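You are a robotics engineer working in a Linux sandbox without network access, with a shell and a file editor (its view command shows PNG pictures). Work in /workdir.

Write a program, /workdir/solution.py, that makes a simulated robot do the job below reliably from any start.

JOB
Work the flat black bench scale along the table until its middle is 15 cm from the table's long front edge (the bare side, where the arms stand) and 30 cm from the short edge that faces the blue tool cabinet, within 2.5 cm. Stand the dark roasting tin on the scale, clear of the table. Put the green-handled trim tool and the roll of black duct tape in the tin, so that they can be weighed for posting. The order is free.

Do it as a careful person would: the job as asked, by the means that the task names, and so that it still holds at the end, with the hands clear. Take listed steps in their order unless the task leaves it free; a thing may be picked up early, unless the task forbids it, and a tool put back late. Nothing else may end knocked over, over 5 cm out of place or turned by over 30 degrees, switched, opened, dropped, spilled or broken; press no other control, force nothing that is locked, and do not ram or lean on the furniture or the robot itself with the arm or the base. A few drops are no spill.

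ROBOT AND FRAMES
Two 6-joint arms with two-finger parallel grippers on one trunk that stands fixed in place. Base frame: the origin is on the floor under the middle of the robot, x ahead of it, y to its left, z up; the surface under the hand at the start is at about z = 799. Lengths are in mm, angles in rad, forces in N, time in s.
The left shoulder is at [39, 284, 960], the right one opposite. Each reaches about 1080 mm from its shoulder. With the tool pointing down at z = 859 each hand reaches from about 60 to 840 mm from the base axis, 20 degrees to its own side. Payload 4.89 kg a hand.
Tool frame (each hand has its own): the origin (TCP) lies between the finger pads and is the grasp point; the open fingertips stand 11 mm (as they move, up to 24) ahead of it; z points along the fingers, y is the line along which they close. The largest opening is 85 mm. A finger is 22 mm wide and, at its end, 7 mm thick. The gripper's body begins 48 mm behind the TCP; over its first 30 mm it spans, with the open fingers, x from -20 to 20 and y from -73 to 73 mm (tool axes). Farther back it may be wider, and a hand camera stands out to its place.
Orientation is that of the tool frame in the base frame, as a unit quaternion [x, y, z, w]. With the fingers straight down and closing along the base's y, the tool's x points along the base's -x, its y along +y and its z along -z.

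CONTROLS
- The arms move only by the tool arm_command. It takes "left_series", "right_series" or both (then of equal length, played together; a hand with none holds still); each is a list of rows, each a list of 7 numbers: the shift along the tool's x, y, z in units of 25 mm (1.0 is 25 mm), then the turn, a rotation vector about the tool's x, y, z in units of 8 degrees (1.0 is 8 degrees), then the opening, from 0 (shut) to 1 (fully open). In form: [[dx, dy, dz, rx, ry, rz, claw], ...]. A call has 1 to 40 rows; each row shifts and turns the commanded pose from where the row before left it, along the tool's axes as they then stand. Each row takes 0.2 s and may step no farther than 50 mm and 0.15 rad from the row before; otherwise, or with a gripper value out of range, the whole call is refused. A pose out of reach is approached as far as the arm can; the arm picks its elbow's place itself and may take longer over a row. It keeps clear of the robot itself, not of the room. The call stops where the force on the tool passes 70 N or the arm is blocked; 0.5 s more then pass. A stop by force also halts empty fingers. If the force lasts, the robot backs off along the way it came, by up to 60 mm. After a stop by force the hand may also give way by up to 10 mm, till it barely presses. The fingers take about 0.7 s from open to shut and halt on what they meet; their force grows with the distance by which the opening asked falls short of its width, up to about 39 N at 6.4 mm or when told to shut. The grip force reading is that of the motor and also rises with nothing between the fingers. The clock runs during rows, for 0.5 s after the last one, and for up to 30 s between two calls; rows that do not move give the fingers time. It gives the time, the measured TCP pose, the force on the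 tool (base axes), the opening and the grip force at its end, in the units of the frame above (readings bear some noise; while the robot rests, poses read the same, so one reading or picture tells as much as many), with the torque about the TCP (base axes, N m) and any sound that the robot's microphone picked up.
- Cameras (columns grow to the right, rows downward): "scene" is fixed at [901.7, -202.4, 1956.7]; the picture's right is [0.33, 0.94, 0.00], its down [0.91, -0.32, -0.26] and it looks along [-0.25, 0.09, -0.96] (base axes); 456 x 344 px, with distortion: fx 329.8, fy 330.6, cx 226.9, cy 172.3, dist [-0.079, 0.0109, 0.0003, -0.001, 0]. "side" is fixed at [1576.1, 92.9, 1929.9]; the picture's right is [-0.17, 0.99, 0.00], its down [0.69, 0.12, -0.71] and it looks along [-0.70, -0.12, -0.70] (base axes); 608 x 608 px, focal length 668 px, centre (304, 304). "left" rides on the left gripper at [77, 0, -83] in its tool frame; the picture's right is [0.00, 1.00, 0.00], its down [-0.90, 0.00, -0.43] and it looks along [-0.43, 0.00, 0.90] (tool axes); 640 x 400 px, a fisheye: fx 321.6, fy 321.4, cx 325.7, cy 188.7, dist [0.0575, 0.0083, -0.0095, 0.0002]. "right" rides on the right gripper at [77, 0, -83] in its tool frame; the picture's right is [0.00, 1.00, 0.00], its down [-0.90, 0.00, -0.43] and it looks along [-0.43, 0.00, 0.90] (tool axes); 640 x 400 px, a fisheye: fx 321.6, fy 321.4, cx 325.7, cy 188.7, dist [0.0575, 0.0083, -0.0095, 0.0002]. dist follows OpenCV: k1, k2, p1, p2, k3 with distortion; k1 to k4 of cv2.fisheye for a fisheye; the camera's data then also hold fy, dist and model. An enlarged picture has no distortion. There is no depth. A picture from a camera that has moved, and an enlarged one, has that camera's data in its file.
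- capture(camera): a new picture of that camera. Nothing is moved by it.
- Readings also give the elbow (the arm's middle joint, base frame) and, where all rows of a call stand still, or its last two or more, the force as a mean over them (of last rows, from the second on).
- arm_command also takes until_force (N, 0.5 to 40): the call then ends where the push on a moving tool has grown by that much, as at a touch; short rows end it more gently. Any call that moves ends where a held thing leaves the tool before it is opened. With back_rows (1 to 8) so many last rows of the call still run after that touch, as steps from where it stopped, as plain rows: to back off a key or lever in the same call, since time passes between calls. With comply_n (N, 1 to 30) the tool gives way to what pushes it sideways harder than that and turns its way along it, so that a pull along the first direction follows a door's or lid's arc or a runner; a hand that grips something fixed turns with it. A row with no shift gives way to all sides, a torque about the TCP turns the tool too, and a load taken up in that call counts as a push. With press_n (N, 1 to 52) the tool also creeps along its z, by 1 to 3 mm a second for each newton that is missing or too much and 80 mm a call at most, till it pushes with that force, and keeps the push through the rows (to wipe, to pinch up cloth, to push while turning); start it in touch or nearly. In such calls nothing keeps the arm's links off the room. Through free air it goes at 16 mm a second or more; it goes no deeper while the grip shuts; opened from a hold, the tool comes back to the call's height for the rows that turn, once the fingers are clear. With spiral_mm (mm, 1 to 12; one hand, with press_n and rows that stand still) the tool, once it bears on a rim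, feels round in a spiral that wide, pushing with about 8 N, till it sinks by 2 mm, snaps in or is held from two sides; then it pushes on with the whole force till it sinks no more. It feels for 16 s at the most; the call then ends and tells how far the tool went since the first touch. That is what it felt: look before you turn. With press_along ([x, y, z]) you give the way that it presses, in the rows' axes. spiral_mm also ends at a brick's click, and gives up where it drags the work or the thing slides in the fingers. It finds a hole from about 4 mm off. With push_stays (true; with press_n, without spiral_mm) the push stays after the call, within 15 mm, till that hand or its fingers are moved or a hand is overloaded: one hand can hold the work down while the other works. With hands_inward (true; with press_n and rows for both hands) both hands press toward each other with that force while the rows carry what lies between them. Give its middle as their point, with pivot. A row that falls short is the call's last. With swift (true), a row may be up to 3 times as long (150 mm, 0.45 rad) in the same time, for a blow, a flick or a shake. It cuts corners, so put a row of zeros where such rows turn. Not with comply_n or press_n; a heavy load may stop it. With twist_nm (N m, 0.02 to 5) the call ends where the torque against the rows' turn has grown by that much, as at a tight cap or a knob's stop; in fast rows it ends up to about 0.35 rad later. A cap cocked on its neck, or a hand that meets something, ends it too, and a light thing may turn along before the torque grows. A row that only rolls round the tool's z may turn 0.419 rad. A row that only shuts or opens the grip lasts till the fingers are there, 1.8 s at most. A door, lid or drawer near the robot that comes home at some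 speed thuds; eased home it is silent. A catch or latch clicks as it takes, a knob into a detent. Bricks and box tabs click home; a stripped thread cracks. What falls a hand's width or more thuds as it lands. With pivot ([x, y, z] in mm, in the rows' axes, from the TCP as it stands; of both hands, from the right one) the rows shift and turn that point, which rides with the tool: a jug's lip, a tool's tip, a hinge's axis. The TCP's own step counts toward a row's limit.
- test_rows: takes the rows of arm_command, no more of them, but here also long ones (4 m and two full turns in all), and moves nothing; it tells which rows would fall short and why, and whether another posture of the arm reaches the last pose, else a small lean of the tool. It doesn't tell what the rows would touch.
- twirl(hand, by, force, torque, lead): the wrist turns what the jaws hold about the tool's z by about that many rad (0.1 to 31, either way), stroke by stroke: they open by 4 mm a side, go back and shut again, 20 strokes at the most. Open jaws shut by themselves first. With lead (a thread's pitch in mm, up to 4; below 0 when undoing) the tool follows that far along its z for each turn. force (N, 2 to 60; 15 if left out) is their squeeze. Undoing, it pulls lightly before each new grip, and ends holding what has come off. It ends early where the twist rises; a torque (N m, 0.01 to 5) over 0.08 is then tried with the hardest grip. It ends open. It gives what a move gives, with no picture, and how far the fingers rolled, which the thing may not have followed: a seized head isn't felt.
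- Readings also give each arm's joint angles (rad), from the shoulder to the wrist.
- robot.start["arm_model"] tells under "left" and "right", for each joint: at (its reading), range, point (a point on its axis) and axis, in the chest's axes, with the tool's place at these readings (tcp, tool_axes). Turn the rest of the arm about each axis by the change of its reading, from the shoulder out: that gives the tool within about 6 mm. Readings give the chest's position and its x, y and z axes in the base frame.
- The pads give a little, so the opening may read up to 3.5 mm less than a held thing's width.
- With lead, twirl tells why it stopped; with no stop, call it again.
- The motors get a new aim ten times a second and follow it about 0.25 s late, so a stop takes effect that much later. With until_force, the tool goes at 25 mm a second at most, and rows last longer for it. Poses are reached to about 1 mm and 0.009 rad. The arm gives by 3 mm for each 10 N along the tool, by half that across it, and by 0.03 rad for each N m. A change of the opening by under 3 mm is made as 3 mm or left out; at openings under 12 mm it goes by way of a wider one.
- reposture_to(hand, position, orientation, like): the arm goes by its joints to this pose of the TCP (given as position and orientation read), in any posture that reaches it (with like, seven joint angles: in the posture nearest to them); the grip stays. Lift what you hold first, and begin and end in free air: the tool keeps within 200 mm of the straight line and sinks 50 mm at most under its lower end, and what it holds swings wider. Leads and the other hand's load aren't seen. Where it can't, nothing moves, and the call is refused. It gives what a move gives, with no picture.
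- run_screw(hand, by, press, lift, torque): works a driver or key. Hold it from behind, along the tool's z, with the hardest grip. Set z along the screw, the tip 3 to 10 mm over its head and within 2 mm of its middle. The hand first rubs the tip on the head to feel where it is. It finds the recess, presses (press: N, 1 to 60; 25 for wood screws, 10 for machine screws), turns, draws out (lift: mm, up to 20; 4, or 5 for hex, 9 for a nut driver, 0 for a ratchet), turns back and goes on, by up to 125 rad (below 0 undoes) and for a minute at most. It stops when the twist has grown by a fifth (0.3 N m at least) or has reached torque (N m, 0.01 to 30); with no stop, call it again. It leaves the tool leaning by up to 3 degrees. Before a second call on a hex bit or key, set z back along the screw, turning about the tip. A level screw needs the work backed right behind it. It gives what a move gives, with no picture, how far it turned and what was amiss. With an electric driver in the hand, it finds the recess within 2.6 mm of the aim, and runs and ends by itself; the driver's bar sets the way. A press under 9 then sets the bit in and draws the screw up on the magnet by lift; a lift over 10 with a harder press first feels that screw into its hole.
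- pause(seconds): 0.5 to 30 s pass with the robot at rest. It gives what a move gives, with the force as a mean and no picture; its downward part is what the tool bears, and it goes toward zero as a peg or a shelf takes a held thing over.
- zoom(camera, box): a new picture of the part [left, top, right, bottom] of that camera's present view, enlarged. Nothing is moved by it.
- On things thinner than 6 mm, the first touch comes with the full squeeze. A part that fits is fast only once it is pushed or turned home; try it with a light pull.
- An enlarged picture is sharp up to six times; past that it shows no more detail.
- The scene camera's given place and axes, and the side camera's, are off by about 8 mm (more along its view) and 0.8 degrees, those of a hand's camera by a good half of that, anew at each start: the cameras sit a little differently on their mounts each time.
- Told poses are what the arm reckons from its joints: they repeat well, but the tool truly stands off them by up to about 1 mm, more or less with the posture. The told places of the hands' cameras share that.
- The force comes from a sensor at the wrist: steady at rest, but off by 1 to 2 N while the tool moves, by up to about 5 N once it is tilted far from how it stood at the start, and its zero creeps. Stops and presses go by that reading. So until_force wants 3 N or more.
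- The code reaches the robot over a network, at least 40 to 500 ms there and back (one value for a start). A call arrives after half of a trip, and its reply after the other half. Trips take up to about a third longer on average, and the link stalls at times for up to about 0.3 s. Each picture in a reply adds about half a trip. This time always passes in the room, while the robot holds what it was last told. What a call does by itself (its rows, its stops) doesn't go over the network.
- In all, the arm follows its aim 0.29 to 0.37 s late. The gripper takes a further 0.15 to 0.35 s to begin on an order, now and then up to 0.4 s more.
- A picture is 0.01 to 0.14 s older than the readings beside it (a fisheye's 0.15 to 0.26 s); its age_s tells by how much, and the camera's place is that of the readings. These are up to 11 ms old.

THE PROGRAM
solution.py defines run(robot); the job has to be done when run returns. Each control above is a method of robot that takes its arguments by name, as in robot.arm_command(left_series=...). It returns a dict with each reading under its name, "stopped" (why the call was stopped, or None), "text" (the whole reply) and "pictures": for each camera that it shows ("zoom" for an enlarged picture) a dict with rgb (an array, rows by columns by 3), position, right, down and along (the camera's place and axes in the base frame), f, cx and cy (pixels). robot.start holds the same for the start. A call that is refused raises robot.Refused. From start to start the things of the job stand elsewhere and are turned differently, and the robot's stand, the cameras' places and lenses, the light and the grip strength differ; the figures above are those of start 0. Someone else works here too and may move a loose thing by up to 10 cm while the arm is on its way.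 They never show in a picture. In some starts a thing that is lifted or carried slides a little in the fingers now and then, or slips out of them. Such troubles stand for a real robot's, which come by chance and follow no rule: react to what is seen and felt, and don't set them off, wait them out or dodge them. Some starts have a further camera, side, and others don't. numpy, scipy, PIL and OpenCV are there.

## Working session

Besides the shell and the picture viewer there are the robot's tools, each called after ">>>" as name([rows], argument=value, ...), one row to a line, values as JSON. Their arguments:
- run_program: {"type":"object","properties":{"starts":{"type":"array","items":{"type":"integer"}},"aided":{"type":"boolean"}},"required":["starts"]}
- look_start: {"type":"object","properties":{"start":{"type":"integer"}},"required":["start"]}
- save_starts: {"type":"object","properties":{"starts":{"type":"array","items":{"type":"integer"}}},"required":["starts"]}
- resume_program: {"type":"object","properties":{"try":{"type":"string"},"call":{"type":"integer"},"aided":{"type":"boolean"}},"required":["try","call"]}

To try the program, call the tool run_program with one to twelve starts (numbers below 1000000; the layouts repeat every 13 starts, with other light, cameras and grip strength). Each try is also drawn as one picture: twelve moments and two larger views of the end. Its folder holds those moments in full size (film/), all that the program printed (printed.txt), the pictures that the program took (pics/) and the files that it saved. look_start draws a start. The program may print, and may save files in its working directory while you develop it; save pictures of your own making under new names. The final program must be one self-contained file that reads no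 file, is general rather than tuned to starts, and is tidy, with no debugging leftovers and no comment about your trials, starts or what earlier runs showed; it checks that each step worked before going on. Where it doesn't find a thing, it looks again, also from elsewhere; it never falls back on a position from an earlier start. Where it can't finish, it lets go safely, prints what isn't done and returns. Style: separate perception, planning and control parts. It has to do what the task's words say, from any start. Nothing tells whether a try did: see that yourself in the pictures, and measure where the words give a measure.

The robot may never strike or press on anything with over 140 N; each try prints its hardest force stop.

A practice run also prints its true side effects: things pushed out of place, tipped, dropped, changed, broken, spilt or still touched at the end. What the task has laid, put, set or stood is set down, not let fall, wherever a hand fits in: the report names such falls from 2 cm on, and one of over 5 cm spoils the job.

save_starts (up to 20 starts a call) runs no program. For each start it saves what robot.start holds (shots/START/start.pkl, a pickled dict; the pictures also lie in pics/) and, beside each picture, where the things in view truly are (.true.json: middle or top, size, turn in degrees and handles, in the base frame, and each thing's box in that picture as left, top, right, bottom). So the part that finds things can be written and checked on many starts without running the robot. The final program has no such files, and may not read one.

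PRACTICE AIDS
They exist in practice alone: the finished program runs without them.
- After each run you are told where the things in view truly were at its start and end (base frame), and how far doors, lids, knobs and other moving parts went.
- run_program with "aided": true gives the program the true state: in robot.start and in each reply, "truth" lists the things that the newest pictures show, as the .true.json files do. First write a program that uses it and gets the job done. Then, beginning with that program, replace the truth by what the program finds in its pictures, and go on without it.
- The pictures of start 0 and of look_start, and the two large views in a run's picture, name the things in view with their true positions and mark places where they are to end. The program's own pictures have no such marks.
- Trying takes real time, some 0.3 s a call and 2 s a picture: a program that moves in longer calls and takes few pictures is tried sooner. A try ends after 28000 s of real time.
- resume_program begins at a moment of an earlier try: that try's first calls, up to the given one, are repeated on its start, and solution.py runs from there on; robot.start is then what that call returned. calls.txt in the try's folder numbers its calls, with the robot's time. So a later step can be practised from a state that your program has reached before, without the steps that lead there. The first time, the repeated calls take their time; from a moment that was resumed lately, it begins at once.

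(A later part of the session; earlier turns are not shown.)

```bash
        return pose.moved(point - pose.to_world(CAMERA_PLACE + SIGHT_LINE * distance))

    outward = at_height(aimed(np.zeros(3)).p - ARM_BASE[hand], 0)
    reach = np.linalg.norm(outward)
    return aimed(unit(outward) * np.clip((np.clip(reach, 280, 760) - reach) / (distance + 160), -0.6, 0.6))


def hover(pose, table):
    """The pose drawn back along the fingers until their tips are above all that stands near."""
    return pose.backed(max(45.0, (table + HOVER_HEIGHT + 20 - pose.p[2]) / abs(pose.R[2, 2])))


def tipped(pose, angle):
    """The hand turned about the line along which its fingers close."""
    return pose @ Pose(np.zeros(3), turn(np.array([0.0, angle, 0.0])))


@dataclass
class Push:
    label: tuple
    start: Pose
    travel: np.ndarray


def plan_pushes(scale, corner, goal):
    """Pushes that bring the scale nearer to the goal, best first: both open fingers flat on one of its sides.

    The scale follows the fingers within a narrow cone round the side's normal; other ways take two pushes.
    """
    need, slack, options = at_height(goal - scale.p, 0), math.tan(PUSH_CONE), []
    depth = corner.to_local(scale.p)[0]
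    for side in range(4):
        inward = -heading(scale.yaw + side * math.pi / 2)
        across = np.cross(UP, inward)
        ahead, aside = need @ inward, need @ across
        if abs(aside) > slack * ahead:
            ahead = (ahead - slack * abs(aside)) / (1 - slack ** 2)
            aside = math.copysign(slack * ahead, aside)
        if ahead < 2:
            continue
        shift = inward * ahead + across * aside
        deeper = shift @ corner.R[:, 0]
        allowed = np.clip(depth + deeper, min(depth - 15, PUSH_BAND[0]), max(depth + 15, PUSH_BAND[1])) - depth
        shift *= allowed / deeper if abs(deeper) > abs(allowed) else 1.0
        spot = scale.p - inward * (SCALE_HALF[side % 2] + FINGER_HALF_WIDTH + PUSH_GAP)
        for flip, lean in itertools.product((0, math.pi), (0.0, 22 * DEG)):
            height = corner.p[2] + 6 + fingertip_reach(FULL_OPENING) + FINGER_HALF_WIDTH * math.sin(lean)
            start = hand_pose(at_height(spot, height), bearing(-inward) + flip, inward * lean)
            cost = abs(depth + allowed - GOAL_FROM_CORNER[0]) - 0.1 * np.linalg.norm(shift) + 10 * flip + 150 * lean
            options.append((cost, Push((side, lean), start, shift + inward * PUSH_GAP)))
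    return [push for _, push in sorted(options, key=lambda option: option[0])]


@dataclass
class Transfer:
    """One way to take a thing: the thing as it stands, the hand's pose on it, and the thing's poses on its way."""
    label: tuple
    thing: Pose
    grasp: Pose
    route: list

    def hand_poses(self):
        return [self.grasp] + [pose @ self.thing.inverse() @ self.grasp for pose in self.route]


def by_cost(options):
    return [option for _, option in sorted(options, key=lambda pair: pair[0])]


def tin_seat(scale, yaw):
    """Where the tin is to stand on the scale, turned the one of its two ways that is nearer to this yaw."""
    return scale @ Pose.level(TIN_ON_SCALE, 0 if abs(wrap(yaw - scale.yaw)) < math.pi / 2 else math.pi)


def sagged(tin, angle):
    """The tin swung down about the wall that is pinched."""
    hinge = np.array(TIN_PINCH)
    return tin @ Pose(hinge, turn(np.array([0.0, angle, 0.0]))) @ Pose.level(-hinge)


def plan_tin(tin, scale, corner):
    """Ways to pinch a long wall, carry the tin low to a place beside the scale, and turn it there; best first."""
    height, options = max(corner.p[2] + TIN_HEIGHT + 44, tin.p[2] + 28), []
    stage = at_height(corner.to_world(TIN_STAGE), height)
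    for wall, facing, tip, end, way in itertools.product((0, 1), (-1, 1), (0, 1, -1), (0, 1), (0, 1)):
        start = Pose.level(tin.p, tin.yaw + wall * math.pi)
        grasp = tipped(hand_pose(start.to_world(TIN_PINCH), start.yaw + facing * math.pi / 2,
                                 -start.R[:, 0] * TIN_LEAN), tip * 15 * DEG)
        seat = tin_seat(scale, scale.yaw + end * math.pi)
        sweep = wrap(seat.yaw - start.yaw)
        sweep -= way * math.copysign(2 * math.pi, sweep)
        turning = np.linspace(0, sweep, math.ceil(abs(sweep) / (25 * DEG)) + 1)
        route = [start.at_height(height)] + [Pose.level(stage, start.yaw + angle) for angle in turning]
        route += [seat.at_height(height), seat]
        options.append((abs(sweep) + 1.5 * end + 4 * abs(tip),
                        Transfer((wall,), start, grasp, [sagged(pose, 2 * DEG - TIN_SAG) for pose in route])))
    return by_cost(options)


def gap_to_walls(tin, points, height):
    """How far the points are from the tin's walls, this high above its floor."""
    return WALL_SLOPE * height - distance_outside(tin.to_local(points), TIN_INSIDE_HALF, TIN_INSIDE_CORNER)


def gap_to_tool(tool, points):
    x = np.arange(TOOL_PROFILE[0, 0], TOOL_PROFILE[-1, 0], 4.0)
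    axis = tool.to_world(x[:, None] * [1, 0, 0])
    return (np.linalg.norm(points[..., None, :2] - axis[:, :2], axis=-1) - tool_radius(x)).min(axis=-1)


def tool_seats(tin, tape):
    """The slanting places for the trim tool that leave a corner of the tin to the tape; best first."""
    options = []
    for mirror in itertools.product((1, -1), (1, -1), (1,)):
        butt, fork = TOOL_BUTT_IN_TIN * mirror, TOOL_FORK_IN_TIN * mirror
        origin = (butt + fork) / 2 - unit(fork - butt) * TOOL_PROFILE[[0, -1], 0].mean()
        seat = tin @ Pose.level(at_height(origin, TIN_FLOOR + TOOL_AXIS_HEIGHT - TIN_HEIGHT), bearing(fork - butt))
        crowding = 0 if tape is None else max(0, TAPE_RADIUS + 5 - gap_to_tool(seat, tape.p))
        options.append((crowding + abs(wrap(seat.yaw + math.pi / 2)), seat))
    return by_cost(options)


def tape_seat(tin, tool):
    """The place in the tin that leaves the tape most room, and how much that is."""
    spots = tin.to_world(Grid.around((0, 0), 100, 1.5).points(TIN_FLOOR + TAPE_HEIGHT - TIN_HEIGHT).reshape(-1, 3))
    spots = spots[gap_to_walls(tin, spots, 0) > TAPE_RADIUS + 3]
    room = np.minimum(gap_to_walls(tin, spots, 0), gap_to_tool(tool, spots)) - TAPE_RADIUS
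    return spots[room.argmax()], room.max()


def carry_height(shape, tin):
    """The height of the thing's origin at which it passes over the tin's rim and all that lies on the way."""
    return tin.p[2] + 28 + shape.height


def finger_patch(hand, near, far, half_width):
    """Points beside the hand's middle, on the side of its y axis, at the level of its TCP."""
    level = hand_pose(hand.p, yaw_and_lean(hand)[0])
    x, y = np.meshgrid(np.linspace(-half_width, half_width, 9), np.linspace(near, far, 9))
    return level.to_world(np.stack([x, y, 0 * x], axis=-1))


def plan_tool(tool, view, tin, tape, corner):
    """Ways to take the trim tool across its handle and bring it over the bare strip to the tin; best first."""
    height, options = carry_height(TOOL, tin), []
    stage = at_height(corner.to_world(TIN_STAGE), height)
    for (rank, seat), x, flip, tip in itertools.product(enumerate(tool_seats(tin, tape)), (4, -10, -24, 18),
                                                        (0, math.pi), (0, 1, -1)):
        grasp = tipped(hand_pose(tool.to_world((x, 0, 0)) + UP * (11 + 2 * abs(tip)), tool.yaw + flip), tip * 20 * DEG)
        in_way = max(clutter(view, finger_patch(grasp.moved(-UP * 11), side * 21, side * 34, 14)).mean()
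                     for side in (1, -1))
        start = tool.levelled()
        route = [start.at_height(height), Pose.level(stage, seat.yaw), seat.at_height(height), seat]
        options.append((4 * in_way + abs(x - 4) / 40 + flip / 3 + 2 * abs(tip) + 3 * rank,
                        Transfer((x,), start, grasp, route)))
    return by_cost(options)


def plan_tape(tape, view, tin, tool):
    """Ways to pinch the tape's wall where nothing stands beside it and to bring it to the tin; best first."""
    spot, height, options = tape_seat(tin, tool)[0], carry_height(TAPE, tin), []
    directions = np.arange(24) * 15 * DEG
    fingers = spot + np.array([heading(angle) for angle in directions]) * (TAPE_RADIUS + 16)
    room = np.minimum(gap_to_walls(tin, fingers, 20) - 10, gap_to_tool(tool, fingers))
    ends = directions[np.argsort(-room)[:3]]
    for angle, facing in itertools.product(directions, (1, -1)):
        start = Pose.level(tape.p, angle)
        upright = hand_pose(start.to_world(TAPE_PINCH), angle - facing * math.pi / 2)
        in_way = sum(clutter(view, finger_patch(upright, facing * near, facing * far, width)).mean()
                     for near, far, width in ((16, 36, 16), (16, 75, 30)))
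        for (rank, end), tip in itertools.product(enumerate(ends), (0, 15, -15, 28, -28)):
            seat = Pose.level(spot, end)
            route = [start.at_height(height), seat.at_height(height), seat]
            cost = 5 * in_way + abs(wrap(end - angle)) / 6 + abs(wrist_angle("right", upright)) / 10
            options.append((cost + rank / 5 + abs(tip) / 20,
                            Transfer((round(angle / (60 * DEG)),), start, tipped(upright, tip * DEG), route)))
    return by_cost(options)


def stands_on(tin, scale):
    """Whether the tin stands level on the scale, above the table and off the tare button."""
    x, y, z = scale.levelled().to_local(tin.p)
    return (13 < x < 55 and abs(y) < 35 and abs(z - TIN_HEIGHT) < 8 and tin.tilt < 3 * DEG
            and abs(wrap(tin.yaw - scale.yaw, math.pi)) < 12 * DEG)


def lies_in(shape, pose, tin):
    """Whether all of the thing is within the tin's rim, and it reaches well down into the tin."""
    body = tin.to_local(pose.to_world(shape.hull))
    lowest_allowed = -TIN_HEIGHT / 2
    return distance_outside(body, TIN_HALF, TIN_CORNER).max() < -4 and body[:, 2].min() < lowest_allowed


E
sed -i 's/    return \[push for _, push in sorted(options, key=lambda option: option\[0\])\]/    return by_cost(options)/' src/p4_plan.py
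cat > src/p5_control.py <<'E'
# ======================================================================================================
# Control
# ======================================================================================================

# The longest step and turn of one row.
BRISK, CAREFUL, SLOW, COARSE = (45.0, 0.14), (26.0, 0.09), (10.0, 0.04), (110.0, 0.45)
MOST_ROWS = 40


class Setback(Exception):
    """A step did not work out."""


class Arms:
    """The two arms, moved from pose to pose."""

    def __init__(self, robot):
        self.robot, self.readings = robot, dict(robot.start)
        self.opening = {hand: FULL_OPENING for hand in HANDS}

    def call(self, control, **arguments):
        try:
            reply = getattr(self.robot, control)(**arguments)
        except self.robot.Refused as refusal:
            raise Setback(f"the robot refused a call ({refusal})") from refusal
        self.readings.update(reply)
        return reply

    def pose(self, hand):
        return Pose(np.array(self.readings[f"{hand}_position"], float),
                    Rotation.from_quat(self.readings[f"{hand}_orientation"]).as_matrix())

    def width(self, hand):
        return self.readings[f"{hand}_width"]

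    def rows(self, hand, waypoints, pace):
        poses = interpolate(hand, [self.pose(hand), *waypoints], *pace)
        steps = [a.inverse() @ b for a, b in zip(poses, poses[1:])]
        return [[*(step.p / 25).tolist(), *(Rotation.from_matrix(step.R).as_rotvec() / (8 * DEG)).tolist(),
                 self.opening[hand] / FULL_OPENING] for step in steps]

    def play(self, hand, rows, **options):
        """Run the rows; gives why they were stopped, or None."""
        for first in range(0, len(rows), MOST_ROWS):
            reply = self.call("arm_command", **{f"{hand}_series": rows[first:first + MOST_ROWS]}, **options)
            if reply["stopped"]:
                return reply["stopped"]
        return None

    def can_reach(self, hand, waypoints):
        rows = self.rows(hand, waypoints, COARSE)
        if len(rows) > MOST_ROWS:
            rows = self.rows(hand, waypoints, (4 * COARSE[0], 2 * COARSE[1]))
        try:
            return "fall short" not in self.call("test_rows", **{f"{hand}_series": rows})["text"]
        except Setback:
            return False

    def move(self, hand, *waypoints, pace=BRISK):
        stopped = self.play(hand, self.rows(hand, waypoints, pace))
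        if stopped:
            raise Setback(f"the {hand} hand was stopped: {stopped}")

    def feel(self, hand, target, force):
        """Go slowly toward the target until the hand meets this force; gives how far short of it the hand stays."""
        self.play(hand, self.rows(hand, [target], SLOW), until_force=force)
        return float(np.linalg.norm(target.p - self.pose(hand).p))

    def grip(self, hand, opening):
        if opening != self.opening[hand]:
            self.opening[hand] = opening
            self.play(hand, [[0.0] * 6 + [opening / FULL_OPENING]])

    def travel(self, hand, target, safe_height):
        """Take the empty hand to the target: up first, then across, and down last."""
        here = self.pose(hand)
        if np.linalg.norm(target.p - here.p) < 5 and np.abs(target.R - here.R).max() < 0.03:
            return
        waypoints = [here.backed((safe_height - here.p[2]) / abs(here.R[2, 2]))] if here.p[2] < safe_height - 5 else []
        waypoints += [target.at_height(safe_height)] if target.p[2] < safe_height - 5 else []
        self.move(hand, *waypoints, target)

    def picture(self, hand, mount):
        """A picture from the hand's camera, taken once the arms have come to rest."""
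        self.call("pause", seconds=0.5)
        hands = [(name, self.pose(name), self.width(name)) for name in HANDS]
        return View(self.call("capture", camera=hand)["pictures"][hand], hands, hand, mount)


E
cat > src/p6_job.py <<'E'
# ======================================================================================================
# Looking: where the things are
# ======================================================================================================

GOOD_FIT = 0.72
LOOK_DISTANCE = {SCALE: 370.0, TIN: 400.0, TAPE: 290.0, TOOL: 300.0}


def other(hand):
    return HANDS[1 - HANDS.index(hand)]


class Lookout:
    """Moves the hands' cameras about and keeps what they have shown."""

    def __init__(self, arms):
        self.arms, self.known = arms, {}
        self.mounts = {hand: np.zeros(6) for hand in HANDS}
        self.table = NOMINAL_SURFACE

    def travel(self, hand, target):
        self.arms.travel(hand, target, self.table + TRAVEL_HEIGHT)

    def park(self, hand):
        self.travel(hand, PARKED[hand])

    def look(self, hand, target=None):
        if target is not None:
            self.travel(hand, target)
        return self.arms.picture(hand, self.mounts[hand])

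    def survey(self):
        """Calibrate both cameras on the mat's pattern, and find the table's corner and the things."""
        views = {}
        for hand in HANDS:
            self.park(other(hand))
            views[hand] = [self.look(hand, target) for target in SURVEY[hand]]
        mat = np.mean([calibrate_mount(views[hand], NOMINAL_SURFACE, 10.0)[1] for hand in HANDS])
        self.table = mat - MAT_THICKNESS
        for hand in HANDS:
            self.mounts[hand] = calibrate_mount(views[hand], mat, 0.3)[0]
            for view in views[hand]:
                view.remount(self.mounts[hand])
        self.find_corner(views["right"][0])
        for shape, hand in ((SCALE, "right"), (TAPE, "right"), (TIN, "left"), (TOOL, "left")):
            ordered = views[hand][:2] if shape in (SCALE, TIN) else views[hand][1::-1]
            any(self.spot(shape, view, self.below(view, shape), 420) for view in ordered)

    def below(self, view, shape):
        """The place that the view is about, at the height at which the shape would stand there."""
        return at_height(view.camera.p + view.camera.R[:, 2] * 150, self.table + shape.height)

    def find_corner(self, view):
        for place in ((450, -500), (350, -650), (600, -400), (300, -400), None):
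            sighting = search(CORNER, view, at_height((350, -600), self.table), 300)
            if sighting.fit > GOOD_FIT and sighting.seen > 0.6:
                self.known[CORNER] = sighting.pose.levelled().at_height(self.table)
                return
            if place is not None:
                view = self.look("right", viewpoint("right", at_height(place, self.table), -20 * DEG, 430))
        raise Setback("the table's corner is not to be seen")

    def covers(self, shape):
        """What is known to stand on or over the shape."""
        over = {SCALE: (TIN,), TIN: (TAPE,), TOOL: (TAPE,)}.get(shape, ()) if shape in self.known else ()
        return [(thing, self.known[thing]) for thing in over
                if thing in self.known and flat_distance(self.known[thing].p, self.known[shape].p) < 220]

    def spot(self, shape, view, middle, reach):
        """Search this view for the shape, and note where it is."""
        covers = self.covers(shape)
        sighting = search(shape, view.behind(covers), middle, reach)
        found = sighting.fit > GOOD_FIT and sighting.seen > 0.6
        if found or (covers and sighting.fit > 0.8 and sighting.seen > 0.22):
            self.known[shape] = sighting.pose
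            return True
        return False

    def spot_near(self, shape, view):
        """Search the view round the shape's last known place, first closely, then at other heights too."""
        last = self.known[shape].p
        heights = [self.table + shape.height + rise for rise in (0, SCALE_HEIGHT)]
        return self.spot(shape, view, last, 30) or any(self.spot(shape, view, at_height(last, z), 190) for z in heights)

    def look_near(self, shape, hand):
        """Look at the shape's last known place from up to three sides; gives the view that shows it, or None."""
        self.park(other(hand))
        for yaw, farther in ((0, 1.0), (60 * DEG, 1.2), (-60 * DEG, 1.2)):
            view = self.look(hand, viewpoint(hand, self.known[shape].p, yaw, LOOK_DISTANCE[shape] * farther))
            if self.spot_near(shape, view):
                return view
        return None

    def locate(self, shape, hand):
        """Find the shape anew with this hand's camera, going over the whole table if need be; gives the view."""
        view = self.look_near(shape, hand) if shape in self.known else None
        start = self.known[shape].p if shape in self.known else ARM_BASE[hand]
        for place in [] if view else sorted(SWEEP, key=lambda place: flat_distance(place, start)):
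            nearer = "left" if place[1] > 0 else "right"
            self.park(other(nearer))
            wide = self.look(nearer, viewpoint(nearer, at_height(place, self.table), 0, 430))
            if self.spot(shape, wide, self.below(wide, shape), 350):
                view = self.look_near(shape, hand)
                if view:
                    break
        if not view:
            raise Setback(f"the {shape.name} is not to be seen")
        return view

    def confirm(self, shape, view, pose, tolerance):
        """The pose as this close, partial view shows it, provided that the thing is still there."""
        sighting = refine(shape, view, pose, 6, CHECKED)
        if sighting.fit < 0.55 or sighting.seen < 0.12 or flat_distance(sighting.pose.p, pose.p) > tolerance:
            raise Setback(f"the {shape.name} is no longer where it was seen")
        return sighting.pose


# ======================================================================================================
# The job
# ======================================================================================================

@dataclass
class Handling:
    """The hand for a thing, its opening round it, the widths that mean it is held, and the force that sets it down."""
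    hand: str
    opening: float
    held_widths: tuple
    touch: float


HANDLING = {TIN: Handling("left", 46.0, (4.0, 24.0), 8.0),
            TOOL: Handling("left", 48.0, (22.0, 40.0), 4.0),
            TAPE: Handling("right", 44.0, (14.0, 28.0), 5.5)}
LIGHT_TOUCH, PUSH_LIMIT = 4.0, 11.0
PUSH_TOLERANCE, KEEP_TOLERANCE = 7.0, GOAL_TOLERANCE - 6.0
MOST_TRIES = {SCALE: 12, TIN: 7, TOOL: 6, TAPE: 6}
AIMS = {SCALE: "the scale at its place", TIN: "the tin on the scale",
        TOOL: "the trim tool in the tin", TAPE: "the tape in the tin"}


@dataclass
class Load:
    """A thing in a hand: its pose in the hand's frame, and where it can be put down if the step fails."""
    shape: Shape
    hand: str
    grip: Pose
    refuge: np.ndarray

    def hand_for(self, pose):
        return pose @ self.grip.inverse()


class Job:
    def __init__(self, robot):
        self.arms = Arms(robot)
        self.lookout = Lookout(self.arms)
        self.known = self.lookout.known
        self.load = None
        self.undone = list(AIMS)
        self.tries, self.blocked = Counter(), set()

    @property
    def goal(self):
        return self.known[CORNER].to_world((*GOAL_FROM_CORNER, 0))

    def run(self):
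        try:
            self.lookout.survey()
            self.work()
        except Setback as setback:
            print(f"Stopped: {setback}.")
        finally:
            self.withdraw()
            print("Not done: " + "; ".join(AIMS[shape] for shape in self.undone) + "." if self.undone else "Done.")

    def work(self):
        """Look at what is done, do the next part, and so on until all is done or out of tries."""
        while True:
            self.inspect()
            remaining = [shape for shape in self.undone if self.tries[shape] < MOST_TRIES[shape]]
            if not remaining or (TIN in self.undone and remaining[0] in (TOOL, TAPE)):
                return
            self.tries[remaining[0]] += 1
            try:
                {SCALE: self.move_scale, TIN: self.stand_tin, TOOL: self.stow_tool, TAPE: self.stow_tape}[remaining[0]]()
            except Setback as setback:
                print(f"Looking again: {setback}.")
                self.let_go()

    def tin_by_scale(self):
        return (TIN in self.known and SCALE in self.known
                and flat_distance(self.known[TIN].p, self.known[SCALE].p) < 200)

    def inspect(self):
        """Look over the scale and all that should be on it, and note what is not done."""
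        lookout, known, done = self.lookout, self.known, set()
        view = lookout.locate(TIN, "right") if self.tin_by_scale() else None
        if view is None or not lookout.spot_near(SCALE, view):
            lookout.locate(SCALE, "right")
        begun = self.tin_by_scale() or self.tries[SCALE] > MOST_TRIES[SCALE] // 2
        if flat_distance(known[SCALE].p, self.goal) < (KEEP_TOLERANCE if begun else PUSH_TOLERANCE):
            done.add(SCALE)
        if view and stands_on(known[TIN], known[SCALE]):
            done.add(TIN)
        for shape in (TAPE, TOOL):
            if view and shape in known and flat_distance(known[shape].p, known[TIN].p) < 200:
                seen = lookout.spot_near(shape, view) or lookout.look_near(shape, "right")
                if seen and lies_in(shape, known[shape], known[TIN]):
                    done.add(shape)
        self.undone = [shape for shape in AIMS if shape not in done]

    # ---- the steps

    def move_scale(self):
        """Give the scale one push toward its place, or first take the tin off it."""
        if self.tin_by_scale():
            self.take_tin()
            self.let_go()
            return
        arms, scale, table = self.arms, self.known[SCALE].levelled(), self.lookout.table
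        push = self.choose(SCALE, "right", plan_pushes(scale, self.known[CORNER], self.goal),
                           lambda push: [push.start, push.start.moved(push.travel)])
        arms.grip("right", FULL_OPENING)
        self.approach(SCALE, "right", scale, push.start, push.label)
        end = arms.pose("right").moved(push.travel)
        short = arms.feel("right", end, PUSH_LIMIT)
        self.known[SCALE] = scale.moved(push.travel - unit(push.travel) * (short + PUSH_GAP))
        clear = arms.pose("right").moved(-unit(push.travel) * PUSH_GAP)
        arms.move("right", clear, hover(clear, table), pace=CAREFUL)

    def take_tin(self):
        """Pick the tin up and bring it beside the scale; gives the rest of its route."""
        self.lookout.locate(TIN, "left")
        corner = self.known[CORNER]
        transfer = self.pick(TIN, plan_tin(self.known[TIN], self.known[SCALE].levelled(), corner),
                             corner.to_world(TIN_REFUGE))
        self.carry(transfer.route[:-2])
        self.load.grip = sagged(self.load.grip, TIN_SAG)
        return transfer.route[-2:]

    def stand_tin(self):
        lookout = self.lookout
        over = self.take_tin()[0]
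        view = lookout.look("right", hand_pose(at_height(self.goal + (-20, -40, 0), lookout.table + 370), 0))
        self.measure(view)
        if not lookout.spot_near(SCALE, view):
            raise Setback("the scale is no longer where it was seen")
        scale = self.known[SCALE].levelled().at_height(lookout.table + SCALE_HEIGHT)
        if flat_distance(scale.p, self.goal) > KEEP_TOLERANCE - 4 and self.tries[SCALE] < MOST_TRIES[SCALE]:
            raise Setback("the scale is no longer at its place")
        lookout.travel("right", hand_pose(at_height(self.goal + (0, -300, 0), lookout.table + 370), 0))
        seat = tin_seat(scale, over.yaw)
        tilted = sagged(seat, 2 * DEG)
        self.carry([tilted.moved(at_height(self.held().p, over.p[2]) - seat.p), tilted.moved(UP * 26)])
        self.measure(lookout.look("right"))
        self.set_down(tilted, 26, 6)

    def stow_tool(self):
        view, tin = self.lookout.locate(TOOL, "left"), self.known[TIN].levelled()
        tape = None if TAPE in self.undone else self.known[TAPE]
        plans = plan_tool(self.known[TOOL], view, tin, tape, self.known[CORNER])
        transfer = self.pick(TOOL, plans, self.known[CORNER].to_world(TOOL_REFUGE))
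        self.stow(transfer, 7)

    def stow_tape(self):
        view, tin = self.lookout.locate(TAPE, "right"), self.known[TIN].levelled()
        tool = tool_seats(tin, None)[0] if TOOL in self.undone else self.known[TOOL]
        plans = plan_tape(self.known[TAPE], view.behind([(TAPE, self.known[TAPE])]), tin, tool)
        transfer = self.pick(TAPE, plans, self.known[TAPE].p)
        self.stow(transfer, 7 if tape_seat(tin, tool)[1] > 3 else 18)

    def stow(self, transfer, allowance):
        """Bring what is held over the tin and set it down in it, checking both on the way."""
        load, lookout, planned_for = self.load, self.lookout, self.known[TIN].levelled()
        self.carry(transfer.route[:1])
        self.measure(lookout.look(load.hand))
        self.carry(transfer.route[1:-1])
        view = lookout.look(load.hand)
        self.measure(view)
        tin = lookout.confirm(TIN, view.behind([(load.shape, self.held())]), planned_for, 8).levelled()
        seat = tin.at_height(planned_for.p[2]) @ planned_for.inverse() @ transfer.route[-1]
        self.set_down(seat, transfer.route[-2].p[2] - seat.p[2], allowance)

    # ---- taking, carrying and setting down

    def choose(self, shape, hand, plans, poses_of):
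        """The first plan that the arm can follow and that has not been found blocked."""
        tested = 0
        for plan in sorted(plans, key=lambda plan: (shape, plan.label) in self.blocked):
            poses = poses_of(plan)
            poses.insert(0, hover(poses[0], self.lookout.table))
            if wrist_allows(hand, poses) and tested < 60:
                tested += 1
                if self.arms.can_reach(hand, poses):
                    return plan
        raise Setback(f"the {shape.name} is out of reach")

    def approach(self, shape, hand, pose, target, label):
        """Feel the hand down to the target, checking before and after that the thing is at its pose; gives that."""
        arms, lookout = self.arms, self.lookout
        seen = lookout.confirm(shape, lookout.look(hand, hover(target, lookout.table)), pose, 8)
        shift = at_height(seen.p - pose.p, 0)
        pose, target = pose.moved(shift), target.moved(shift)
        arms.move(hand, hover(target, lookout.table), pace=SLOW)
        short = arms.feel(hand, target, LIGHT_TOUCH)
        lookout.confirm(shape, lookout.look(hand), pose, 4)
        if short > 4:
            self.blocked.add((shape, label))
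            raise Setback(f"something is in the fingers' way beside the {shape.name}")
        return pose

    def pick(self, shape, plans, refuge):
        """Take hold of the thing by the best plan that can be followed; gives that plan."""
        handling, arms = HANDLING[shape], self.arms
        transfer = self.choose(shape, handling.hand, plans, Transfer.hand_poses)
        arms.grip(handling.hand, handling.opening)
        actual = self.known[shape]
        if len(shape.yaws) == 1 or abs(wrap(actual.yaw - transfer.thing.yaw)) > math.pi / 2:
            actual = actual @ Pose.level((0, 0, 0), transfer.thing.yaw - actual.yaw)
        actual = self.approach(shape, handling.hand, actual, transfer.grasp, transfer.label)
        arms.grip(handling.hand, 0.0)
        if not handling.held_widths[0] < arms.width(handling.hand) < handling.held_widths[1]:
            arms.grip(handling.hand, handling.opening)
            raise Setback(f"the fingers did not close on the {shape.name}")
        self.load = Load(shape, handling.hand, arms.pose(handling.hand).inverse() @ actual, refuge)
        return transfer

    def held(self):
        return self.arms.pose(self.load.hand) @ self.load.grip

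    def check_hold(self):
        """Note where the load is, and raise a setback if it has left the fingers."""
        load = self.load
        self.known[load.shape] = self.held()
        if self.arms.width(load.hand) < HANDLING[load.shape].held_widths[0]:
            self.known[load.shape] = self.held().levelled().at_height(self.lookout.table + load.shape.height)
            self.load = None
            raise Setback(f"the {load.shape.name} slipped out of the fingers")

    def carry(self, poses):
        try:
            self.arms.move(self.load.hand, *map(self.load.hand_for, poses), pace=CAREFUL)
        finally:
            self.check_hold()

    def measure(self, view):
        """See how the load sits in the fingers now."""
        self.check_hold()
        load, hand = self.load, self.arms.pose(self.load.hand)
        sighting = search_held(load.shape, view, hand, self.held())
        if sighting.fit > 0.55 and sighting.seen > 0.3:
            load.grip = hand.inverse() @ sighting.pose
        if self.held().tilt > 30 * DEG:
            raise Setback(f"the {load.shape.name} hangs askew")

    def set_down(self, seat, above, allowance):
        """Lower the load on to its seat, and let go only if it comes to rest at the right height."""
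        load = self.load
        for _ in range(3):
            self.carry([seat.moved(UP * above)])
            self.arms.feel(load.hand, load.hand_for(seat.moved(-UP * 12)), HANDLING[load.shape].touch)
            self.check_hold()
            if load.shape is not TIN:
                self.measure(self.lookout.look(load.hand))
            rest = self.held().p[2] - seat.p[2]
            if -9 < rest < allowance:
                self.release()
                return
            self.carry([self.held().moved(UP * (above - rest))])
            if rest < 0:
                break
            self.measure(self.lookout.look("right" if load.shape is TIN else load.hand))
        raise Setback(f"the {load.shape.name} did not come to rest where it should")

    def release(self):
        load, self.load = self.load, None
        self.known[load.shape] = (self.arms.pose(load.hand) @ load.grip).levelled()
        self.arms.grip(load.hand, HANDLING[load.shape].opening)
        self.arms.move(load.hand, hover(self.arms.pose(load.hand), self.lookout.table), pace=SLOW)

    def let_go(self):
        """Put down at its refuge whatever is still held."""
        if self.load is None:
            return
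        load, held = self.load, self.held()
        seat = Pose.level(at_height(load.refuge, self.lookout.table + load.shape.height), held.yaw)
        height = max(held.p[2], seat.p[2] + 44)
        try:
            self.carry([held.at_height(height), seat.at_height(height)])
        except Setback as setback:
            print(f"While putting the {load.shape.name} down: {setback}.")
        if self.load is not None:
            here = self.arms.pose(load.hand)
            self.arms.feel(load.hand, here.moved(UP * (seat.p[2] - 15 - self.held().p[2])), HANDLING[load.shape].touch)
            self.release()

    def withdraw(self):
        """Let go and take both hands away from the work."""
        for action in (self.let_go, lambda: self.lookout.park("left"), lambda: self.lookout.park("right")):
            try:
                action()
            except Setback as setback:
                print(f"While withdrawing: {setback}.")


def run(robot):
    Job(robot).run()
E
cat > src/x_dev.py <<'E'


# ---------------- dev only ----------------
import pickle as _pickle, traceback as _tb
_T = []
_REC = []
_TRUTH = {}
_NOW = [0.0]
def _log(*a):
    _T.append('%6.1f ' % _NOW[0] + ' '.join(str(x) for x in a))
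def _f(p):
    return '(%.1f %.1f %.1f y%.1f t%.1f)' % (*p.p, math.degrees(p.yaw), math.degrees(p.tilt))
_NAMES = {'scale': 'bench scale', 'tin': 'roasting tin', 'tape': 'duct tape roll', 'trim tool': 'trim clip tool'}
def _tr(shape):
    t = _TRUTH.get(_NAMES.get(shape.name))
    return '' if not t else 'TRUE %s y%s t%s z%s' % (t['centre'], t['yaw'], t['tilt'], t['foot_top_z'])
class _Proxy:
    def __init__(s, r):
        s._r = r; s.start = r.start; s.Refused = r.Refused
        _REC.append(('start', {}, {k: v for k, v in r.start.items() if k != 'pictures'}))
    def __getattr__(s, name):
        def call(**kw):
            try:
                r = getattr(s._r, name)(**kw)
            except s.Refused as e:
                _REC.append((name, kw, str(e))); _log('#%d' % (len(_REC) - 1), name, 'REFUSED', e); raise
            _REC.append((name, kw, r)); _NOW[0] = r.get('t', _NOW[0])
            for t in r.get('truth') or []: _TRUTH[t['name']] = t
            n = '#%d' % (len(_REC) - 1)
            if name == 'arm_command':
                h = 'left' if 'left_series' in kw else 'right'
                p = Pose(np.array(r[h + '_position']), Rotation.from_quat(r[h + '_orientation']).as_matrix())
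                y, l = yaw_and_lean(p)
                _log(n, h[0].upper(), len(kw[h + '_series']), 'uf%s' % kw['until_force'] if 'until_force' in kw else '', r[h + '_position'], 'y%.0f l%.0f' % (math.degrees(y), math.degrees(np.linalg.norm(l))), 'F', r[h + '_force'], 'T', r[h + '_ft_torque'], 'w', r[h + '_width'], (r['stopped'] or '')[:60])
            elif name == 'test_rows':
                _log(n, 'test', r['text'][:130].replace('\n', ' '))
            elif name == 'capture':
                _log(n, 'capture', kw['camera'])
            return r
        return call
_search, _held, _confirm, _cal = search, search_held, Lookout.confirm, calibrate_mount
_SEEN = []
def _note(kind, shape, view, s):
    _log('   ', kind, shape.name, _f(s.pose), 'fit %.2f seen %.2f' % (s.fit, s.seen), _tr(shape))
    _SEEN.append(dict(call=len(_REC) - 1, kind=kind, shape=shape.name, lens=view.lens, cam=(view.camera.p, view.camera.R), hidden=np.packbits(view.hidden), pose=(s.pose.p, s.pose.R), fit=s.fit, seen=s.seen))
def search(shape, view, middle, reach):
    s = _search(shape, view, middle, reach); _note('search%d' % reach, shape, view, s); return s
def search_held(shape, view, hand, expected):
    s = _held(shape, view, hand, expected); _note('held', shape, view, s)
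    d = expected.inverse() @ s.pose
    _log('        moved in hand', np.round(d.p, 1), np.round(np.degrees(Rotation.from_matrix(d.R).as_rotvec()), 1)); return s
def _confirm2(self, shape, view, pose, tolerance):
    s = refine(shape, view, pose, 6, CHECKED); _note('confirm d%.1f' % flat_distance(s.pose.p, pose.p), shape, view, s)
    return _confirm(self, shape, view, pose, tolerance)
Lookout.confirm = _confirm2
def calibrate_mount(views, surface, err):
    m, z = _cal(views, surface, err); _log('    mount', views[0].own, np.round(m[:3], 1), np.round(np.degrees(m[3:]), 2), round(z, 1)); return m, z
_print = print
def print(*a):
    _log('PRINT', *a); _print(*a)
_run = run
def run(robot):
    try:
        _run(_Proxy(robot))
    except Exception:
        _log(_tb.format_exc()); _print(_tb.format_exc()[-800:])
    finally:
        open('trace.txt', 'w').write('\n'.join(_T) + '\n')
        _pickle.dump((_REC, _SEEN), open('rec.pkl', 'wb'))
E
cat > mk.sh <<'E'
#!/bin/sh
# mk.sh [dev] [extra file]: build solution.py
cd /workdir
cat src/p*.py > solution.py
[ "$1" = dev ] && cat src/x_dev.py >> solution.py
[ -n "$2" ] && cat "$2" >> solution.py
python3 -m py_compile solution.py && python3 -c "import solution" && wc -l solution.py
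E
chmod +x mk.sh; printf '\n\n' >> src/p3_find.py; ./mk.sh dev
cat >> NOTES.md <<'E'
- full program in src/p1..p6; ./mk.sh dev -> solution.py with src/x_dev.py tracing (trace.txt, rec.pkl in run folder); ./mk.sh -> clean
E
```

```text
1436 solution.py
```

>>> run_program(starts=[0], aided=true)

```text
start 0: the program ran to its end; ended at 468 s after 276 calls; force stops 0; side effects: none; picture: runs/008_start0/film.png
truly, at the start (base frame, mm): bench scale middle [463.0, -154.0, 806.0], turned -65.0 degrees; bare table strip top [425.0, 200.0, 797.0], turned -90.0 degrees; roasting tin middle [362.0, 302.0, 822.0], turned -86.0 degrees; bench scale pan top [479.0, -146.0, 815.0], turned -65.0 degrees; trim clip tool middle [736.0, 248.0, 813.0], turned -90.0 degrees; duct tape roll middle [843.0, -449.0, 824.0], turned -90.0 degrees; bench scale tare button middle [408.0, -240.0, 816.0], slid to -0.0 (shut 0.0, open 2.0); near third captive bolt middle [700.0, -270.0, 842.0], slid to -0.0 (shut 0.0, open 10.0); near second captive bolt middle [684.0, -168.0, 842.0], slid to -0.0 (shut 0.0, open 10.0); rail bolt middle [735.0, -255.0, 853.0], turned -90.0 degrees; rail bolt middle [720.0, -148.0, 853.0], turned -90.0 degrees; port gasket middle [747.0, -193.0, 869.0], turned -90.0 degrees; port gasket middle [762.0, -295.0, 869.0], turned -90.0 degrees; near right captive bolt middle [742.0, -366.0, 849.0], slid to -0.0 (shut 0.0, open 10.0); oil-stained paper wad middle [752.0, -293.0, 832.0]; port gasket middle [731.0, -88.0, 869.0], turned -90.0 degrees
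truly, at the end (base frame, mm): bench scale middle [441.0, -288.0, 806.0], turned -65.0 degrees; bare table strip top [425.0, 200.0, 797.0], turned -90.0 degrees; roasting tin middle [416.0, 223.0, 822.0], turned -62.0 degrees; bench scale pan top [458.0, -280.0, 815.0], turned -65.0 degrees; trim clip tool middle [736.0, 248.0, 813.0], turned -90.0 degrees; duct tape roll middle [843.0, -449.0, 824.0], turned -90.0 degrees; bench scale tare button middle [387.0, -374.0, 816.0], slid to -0.0 (shut 0.0, open 2.0)
truly, parts that move: bench scale tare button slides from 0 (shut) to 2 (open) mm: -0 at the start, -0 to -0 on the way, -0 at the end; near third captive bolt slides from 0 (shut) to 10 (open) mm: -0 at the start, -0 to -0 on the way, -0 at the end; near second captive bolt slides from 0 (shut) to 10 (open) mm: -0 at the start, -0 to -0 on the way, -0 at the end; near right captive bolt slides from 0 (shut) to 10 (open) mm: -0 at the start, -0 to -0 on the way, -0 at the end; near left captive bolt slides from 0 (shut) to 10 (open) mm: -0 at the start, -0 to -0 on the way, -0 at the end; pliers handle turns from 0 (shut) to 22 (open) degrees: -0 at the start, -0 to -0 on the way, -0 at the end; lockout tail cap turns from 0 (shut) to 90 (open) degrees: 0 at the start, 0 to 0 on the way, 0 at the end; telescopic handle slides from 0 (shut) to 70 (open) mm: -0 at the start, -0 to -0 on the way, -0 at the end
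Looking again: the scale is no longer at its place.
Looking again: the scale is no longer at its place.
Looking again: the scale is no longer at its place.
Looking again: the tin is no longer where it was seen.
Looking again: the scale is no longer at its place.
Looking again: the scale is no longer at its place.
Looking again: the tin is no longer where it was seen.
Not done: the tin on the scale; the trim tool in the tin; the tape in the tin.
```

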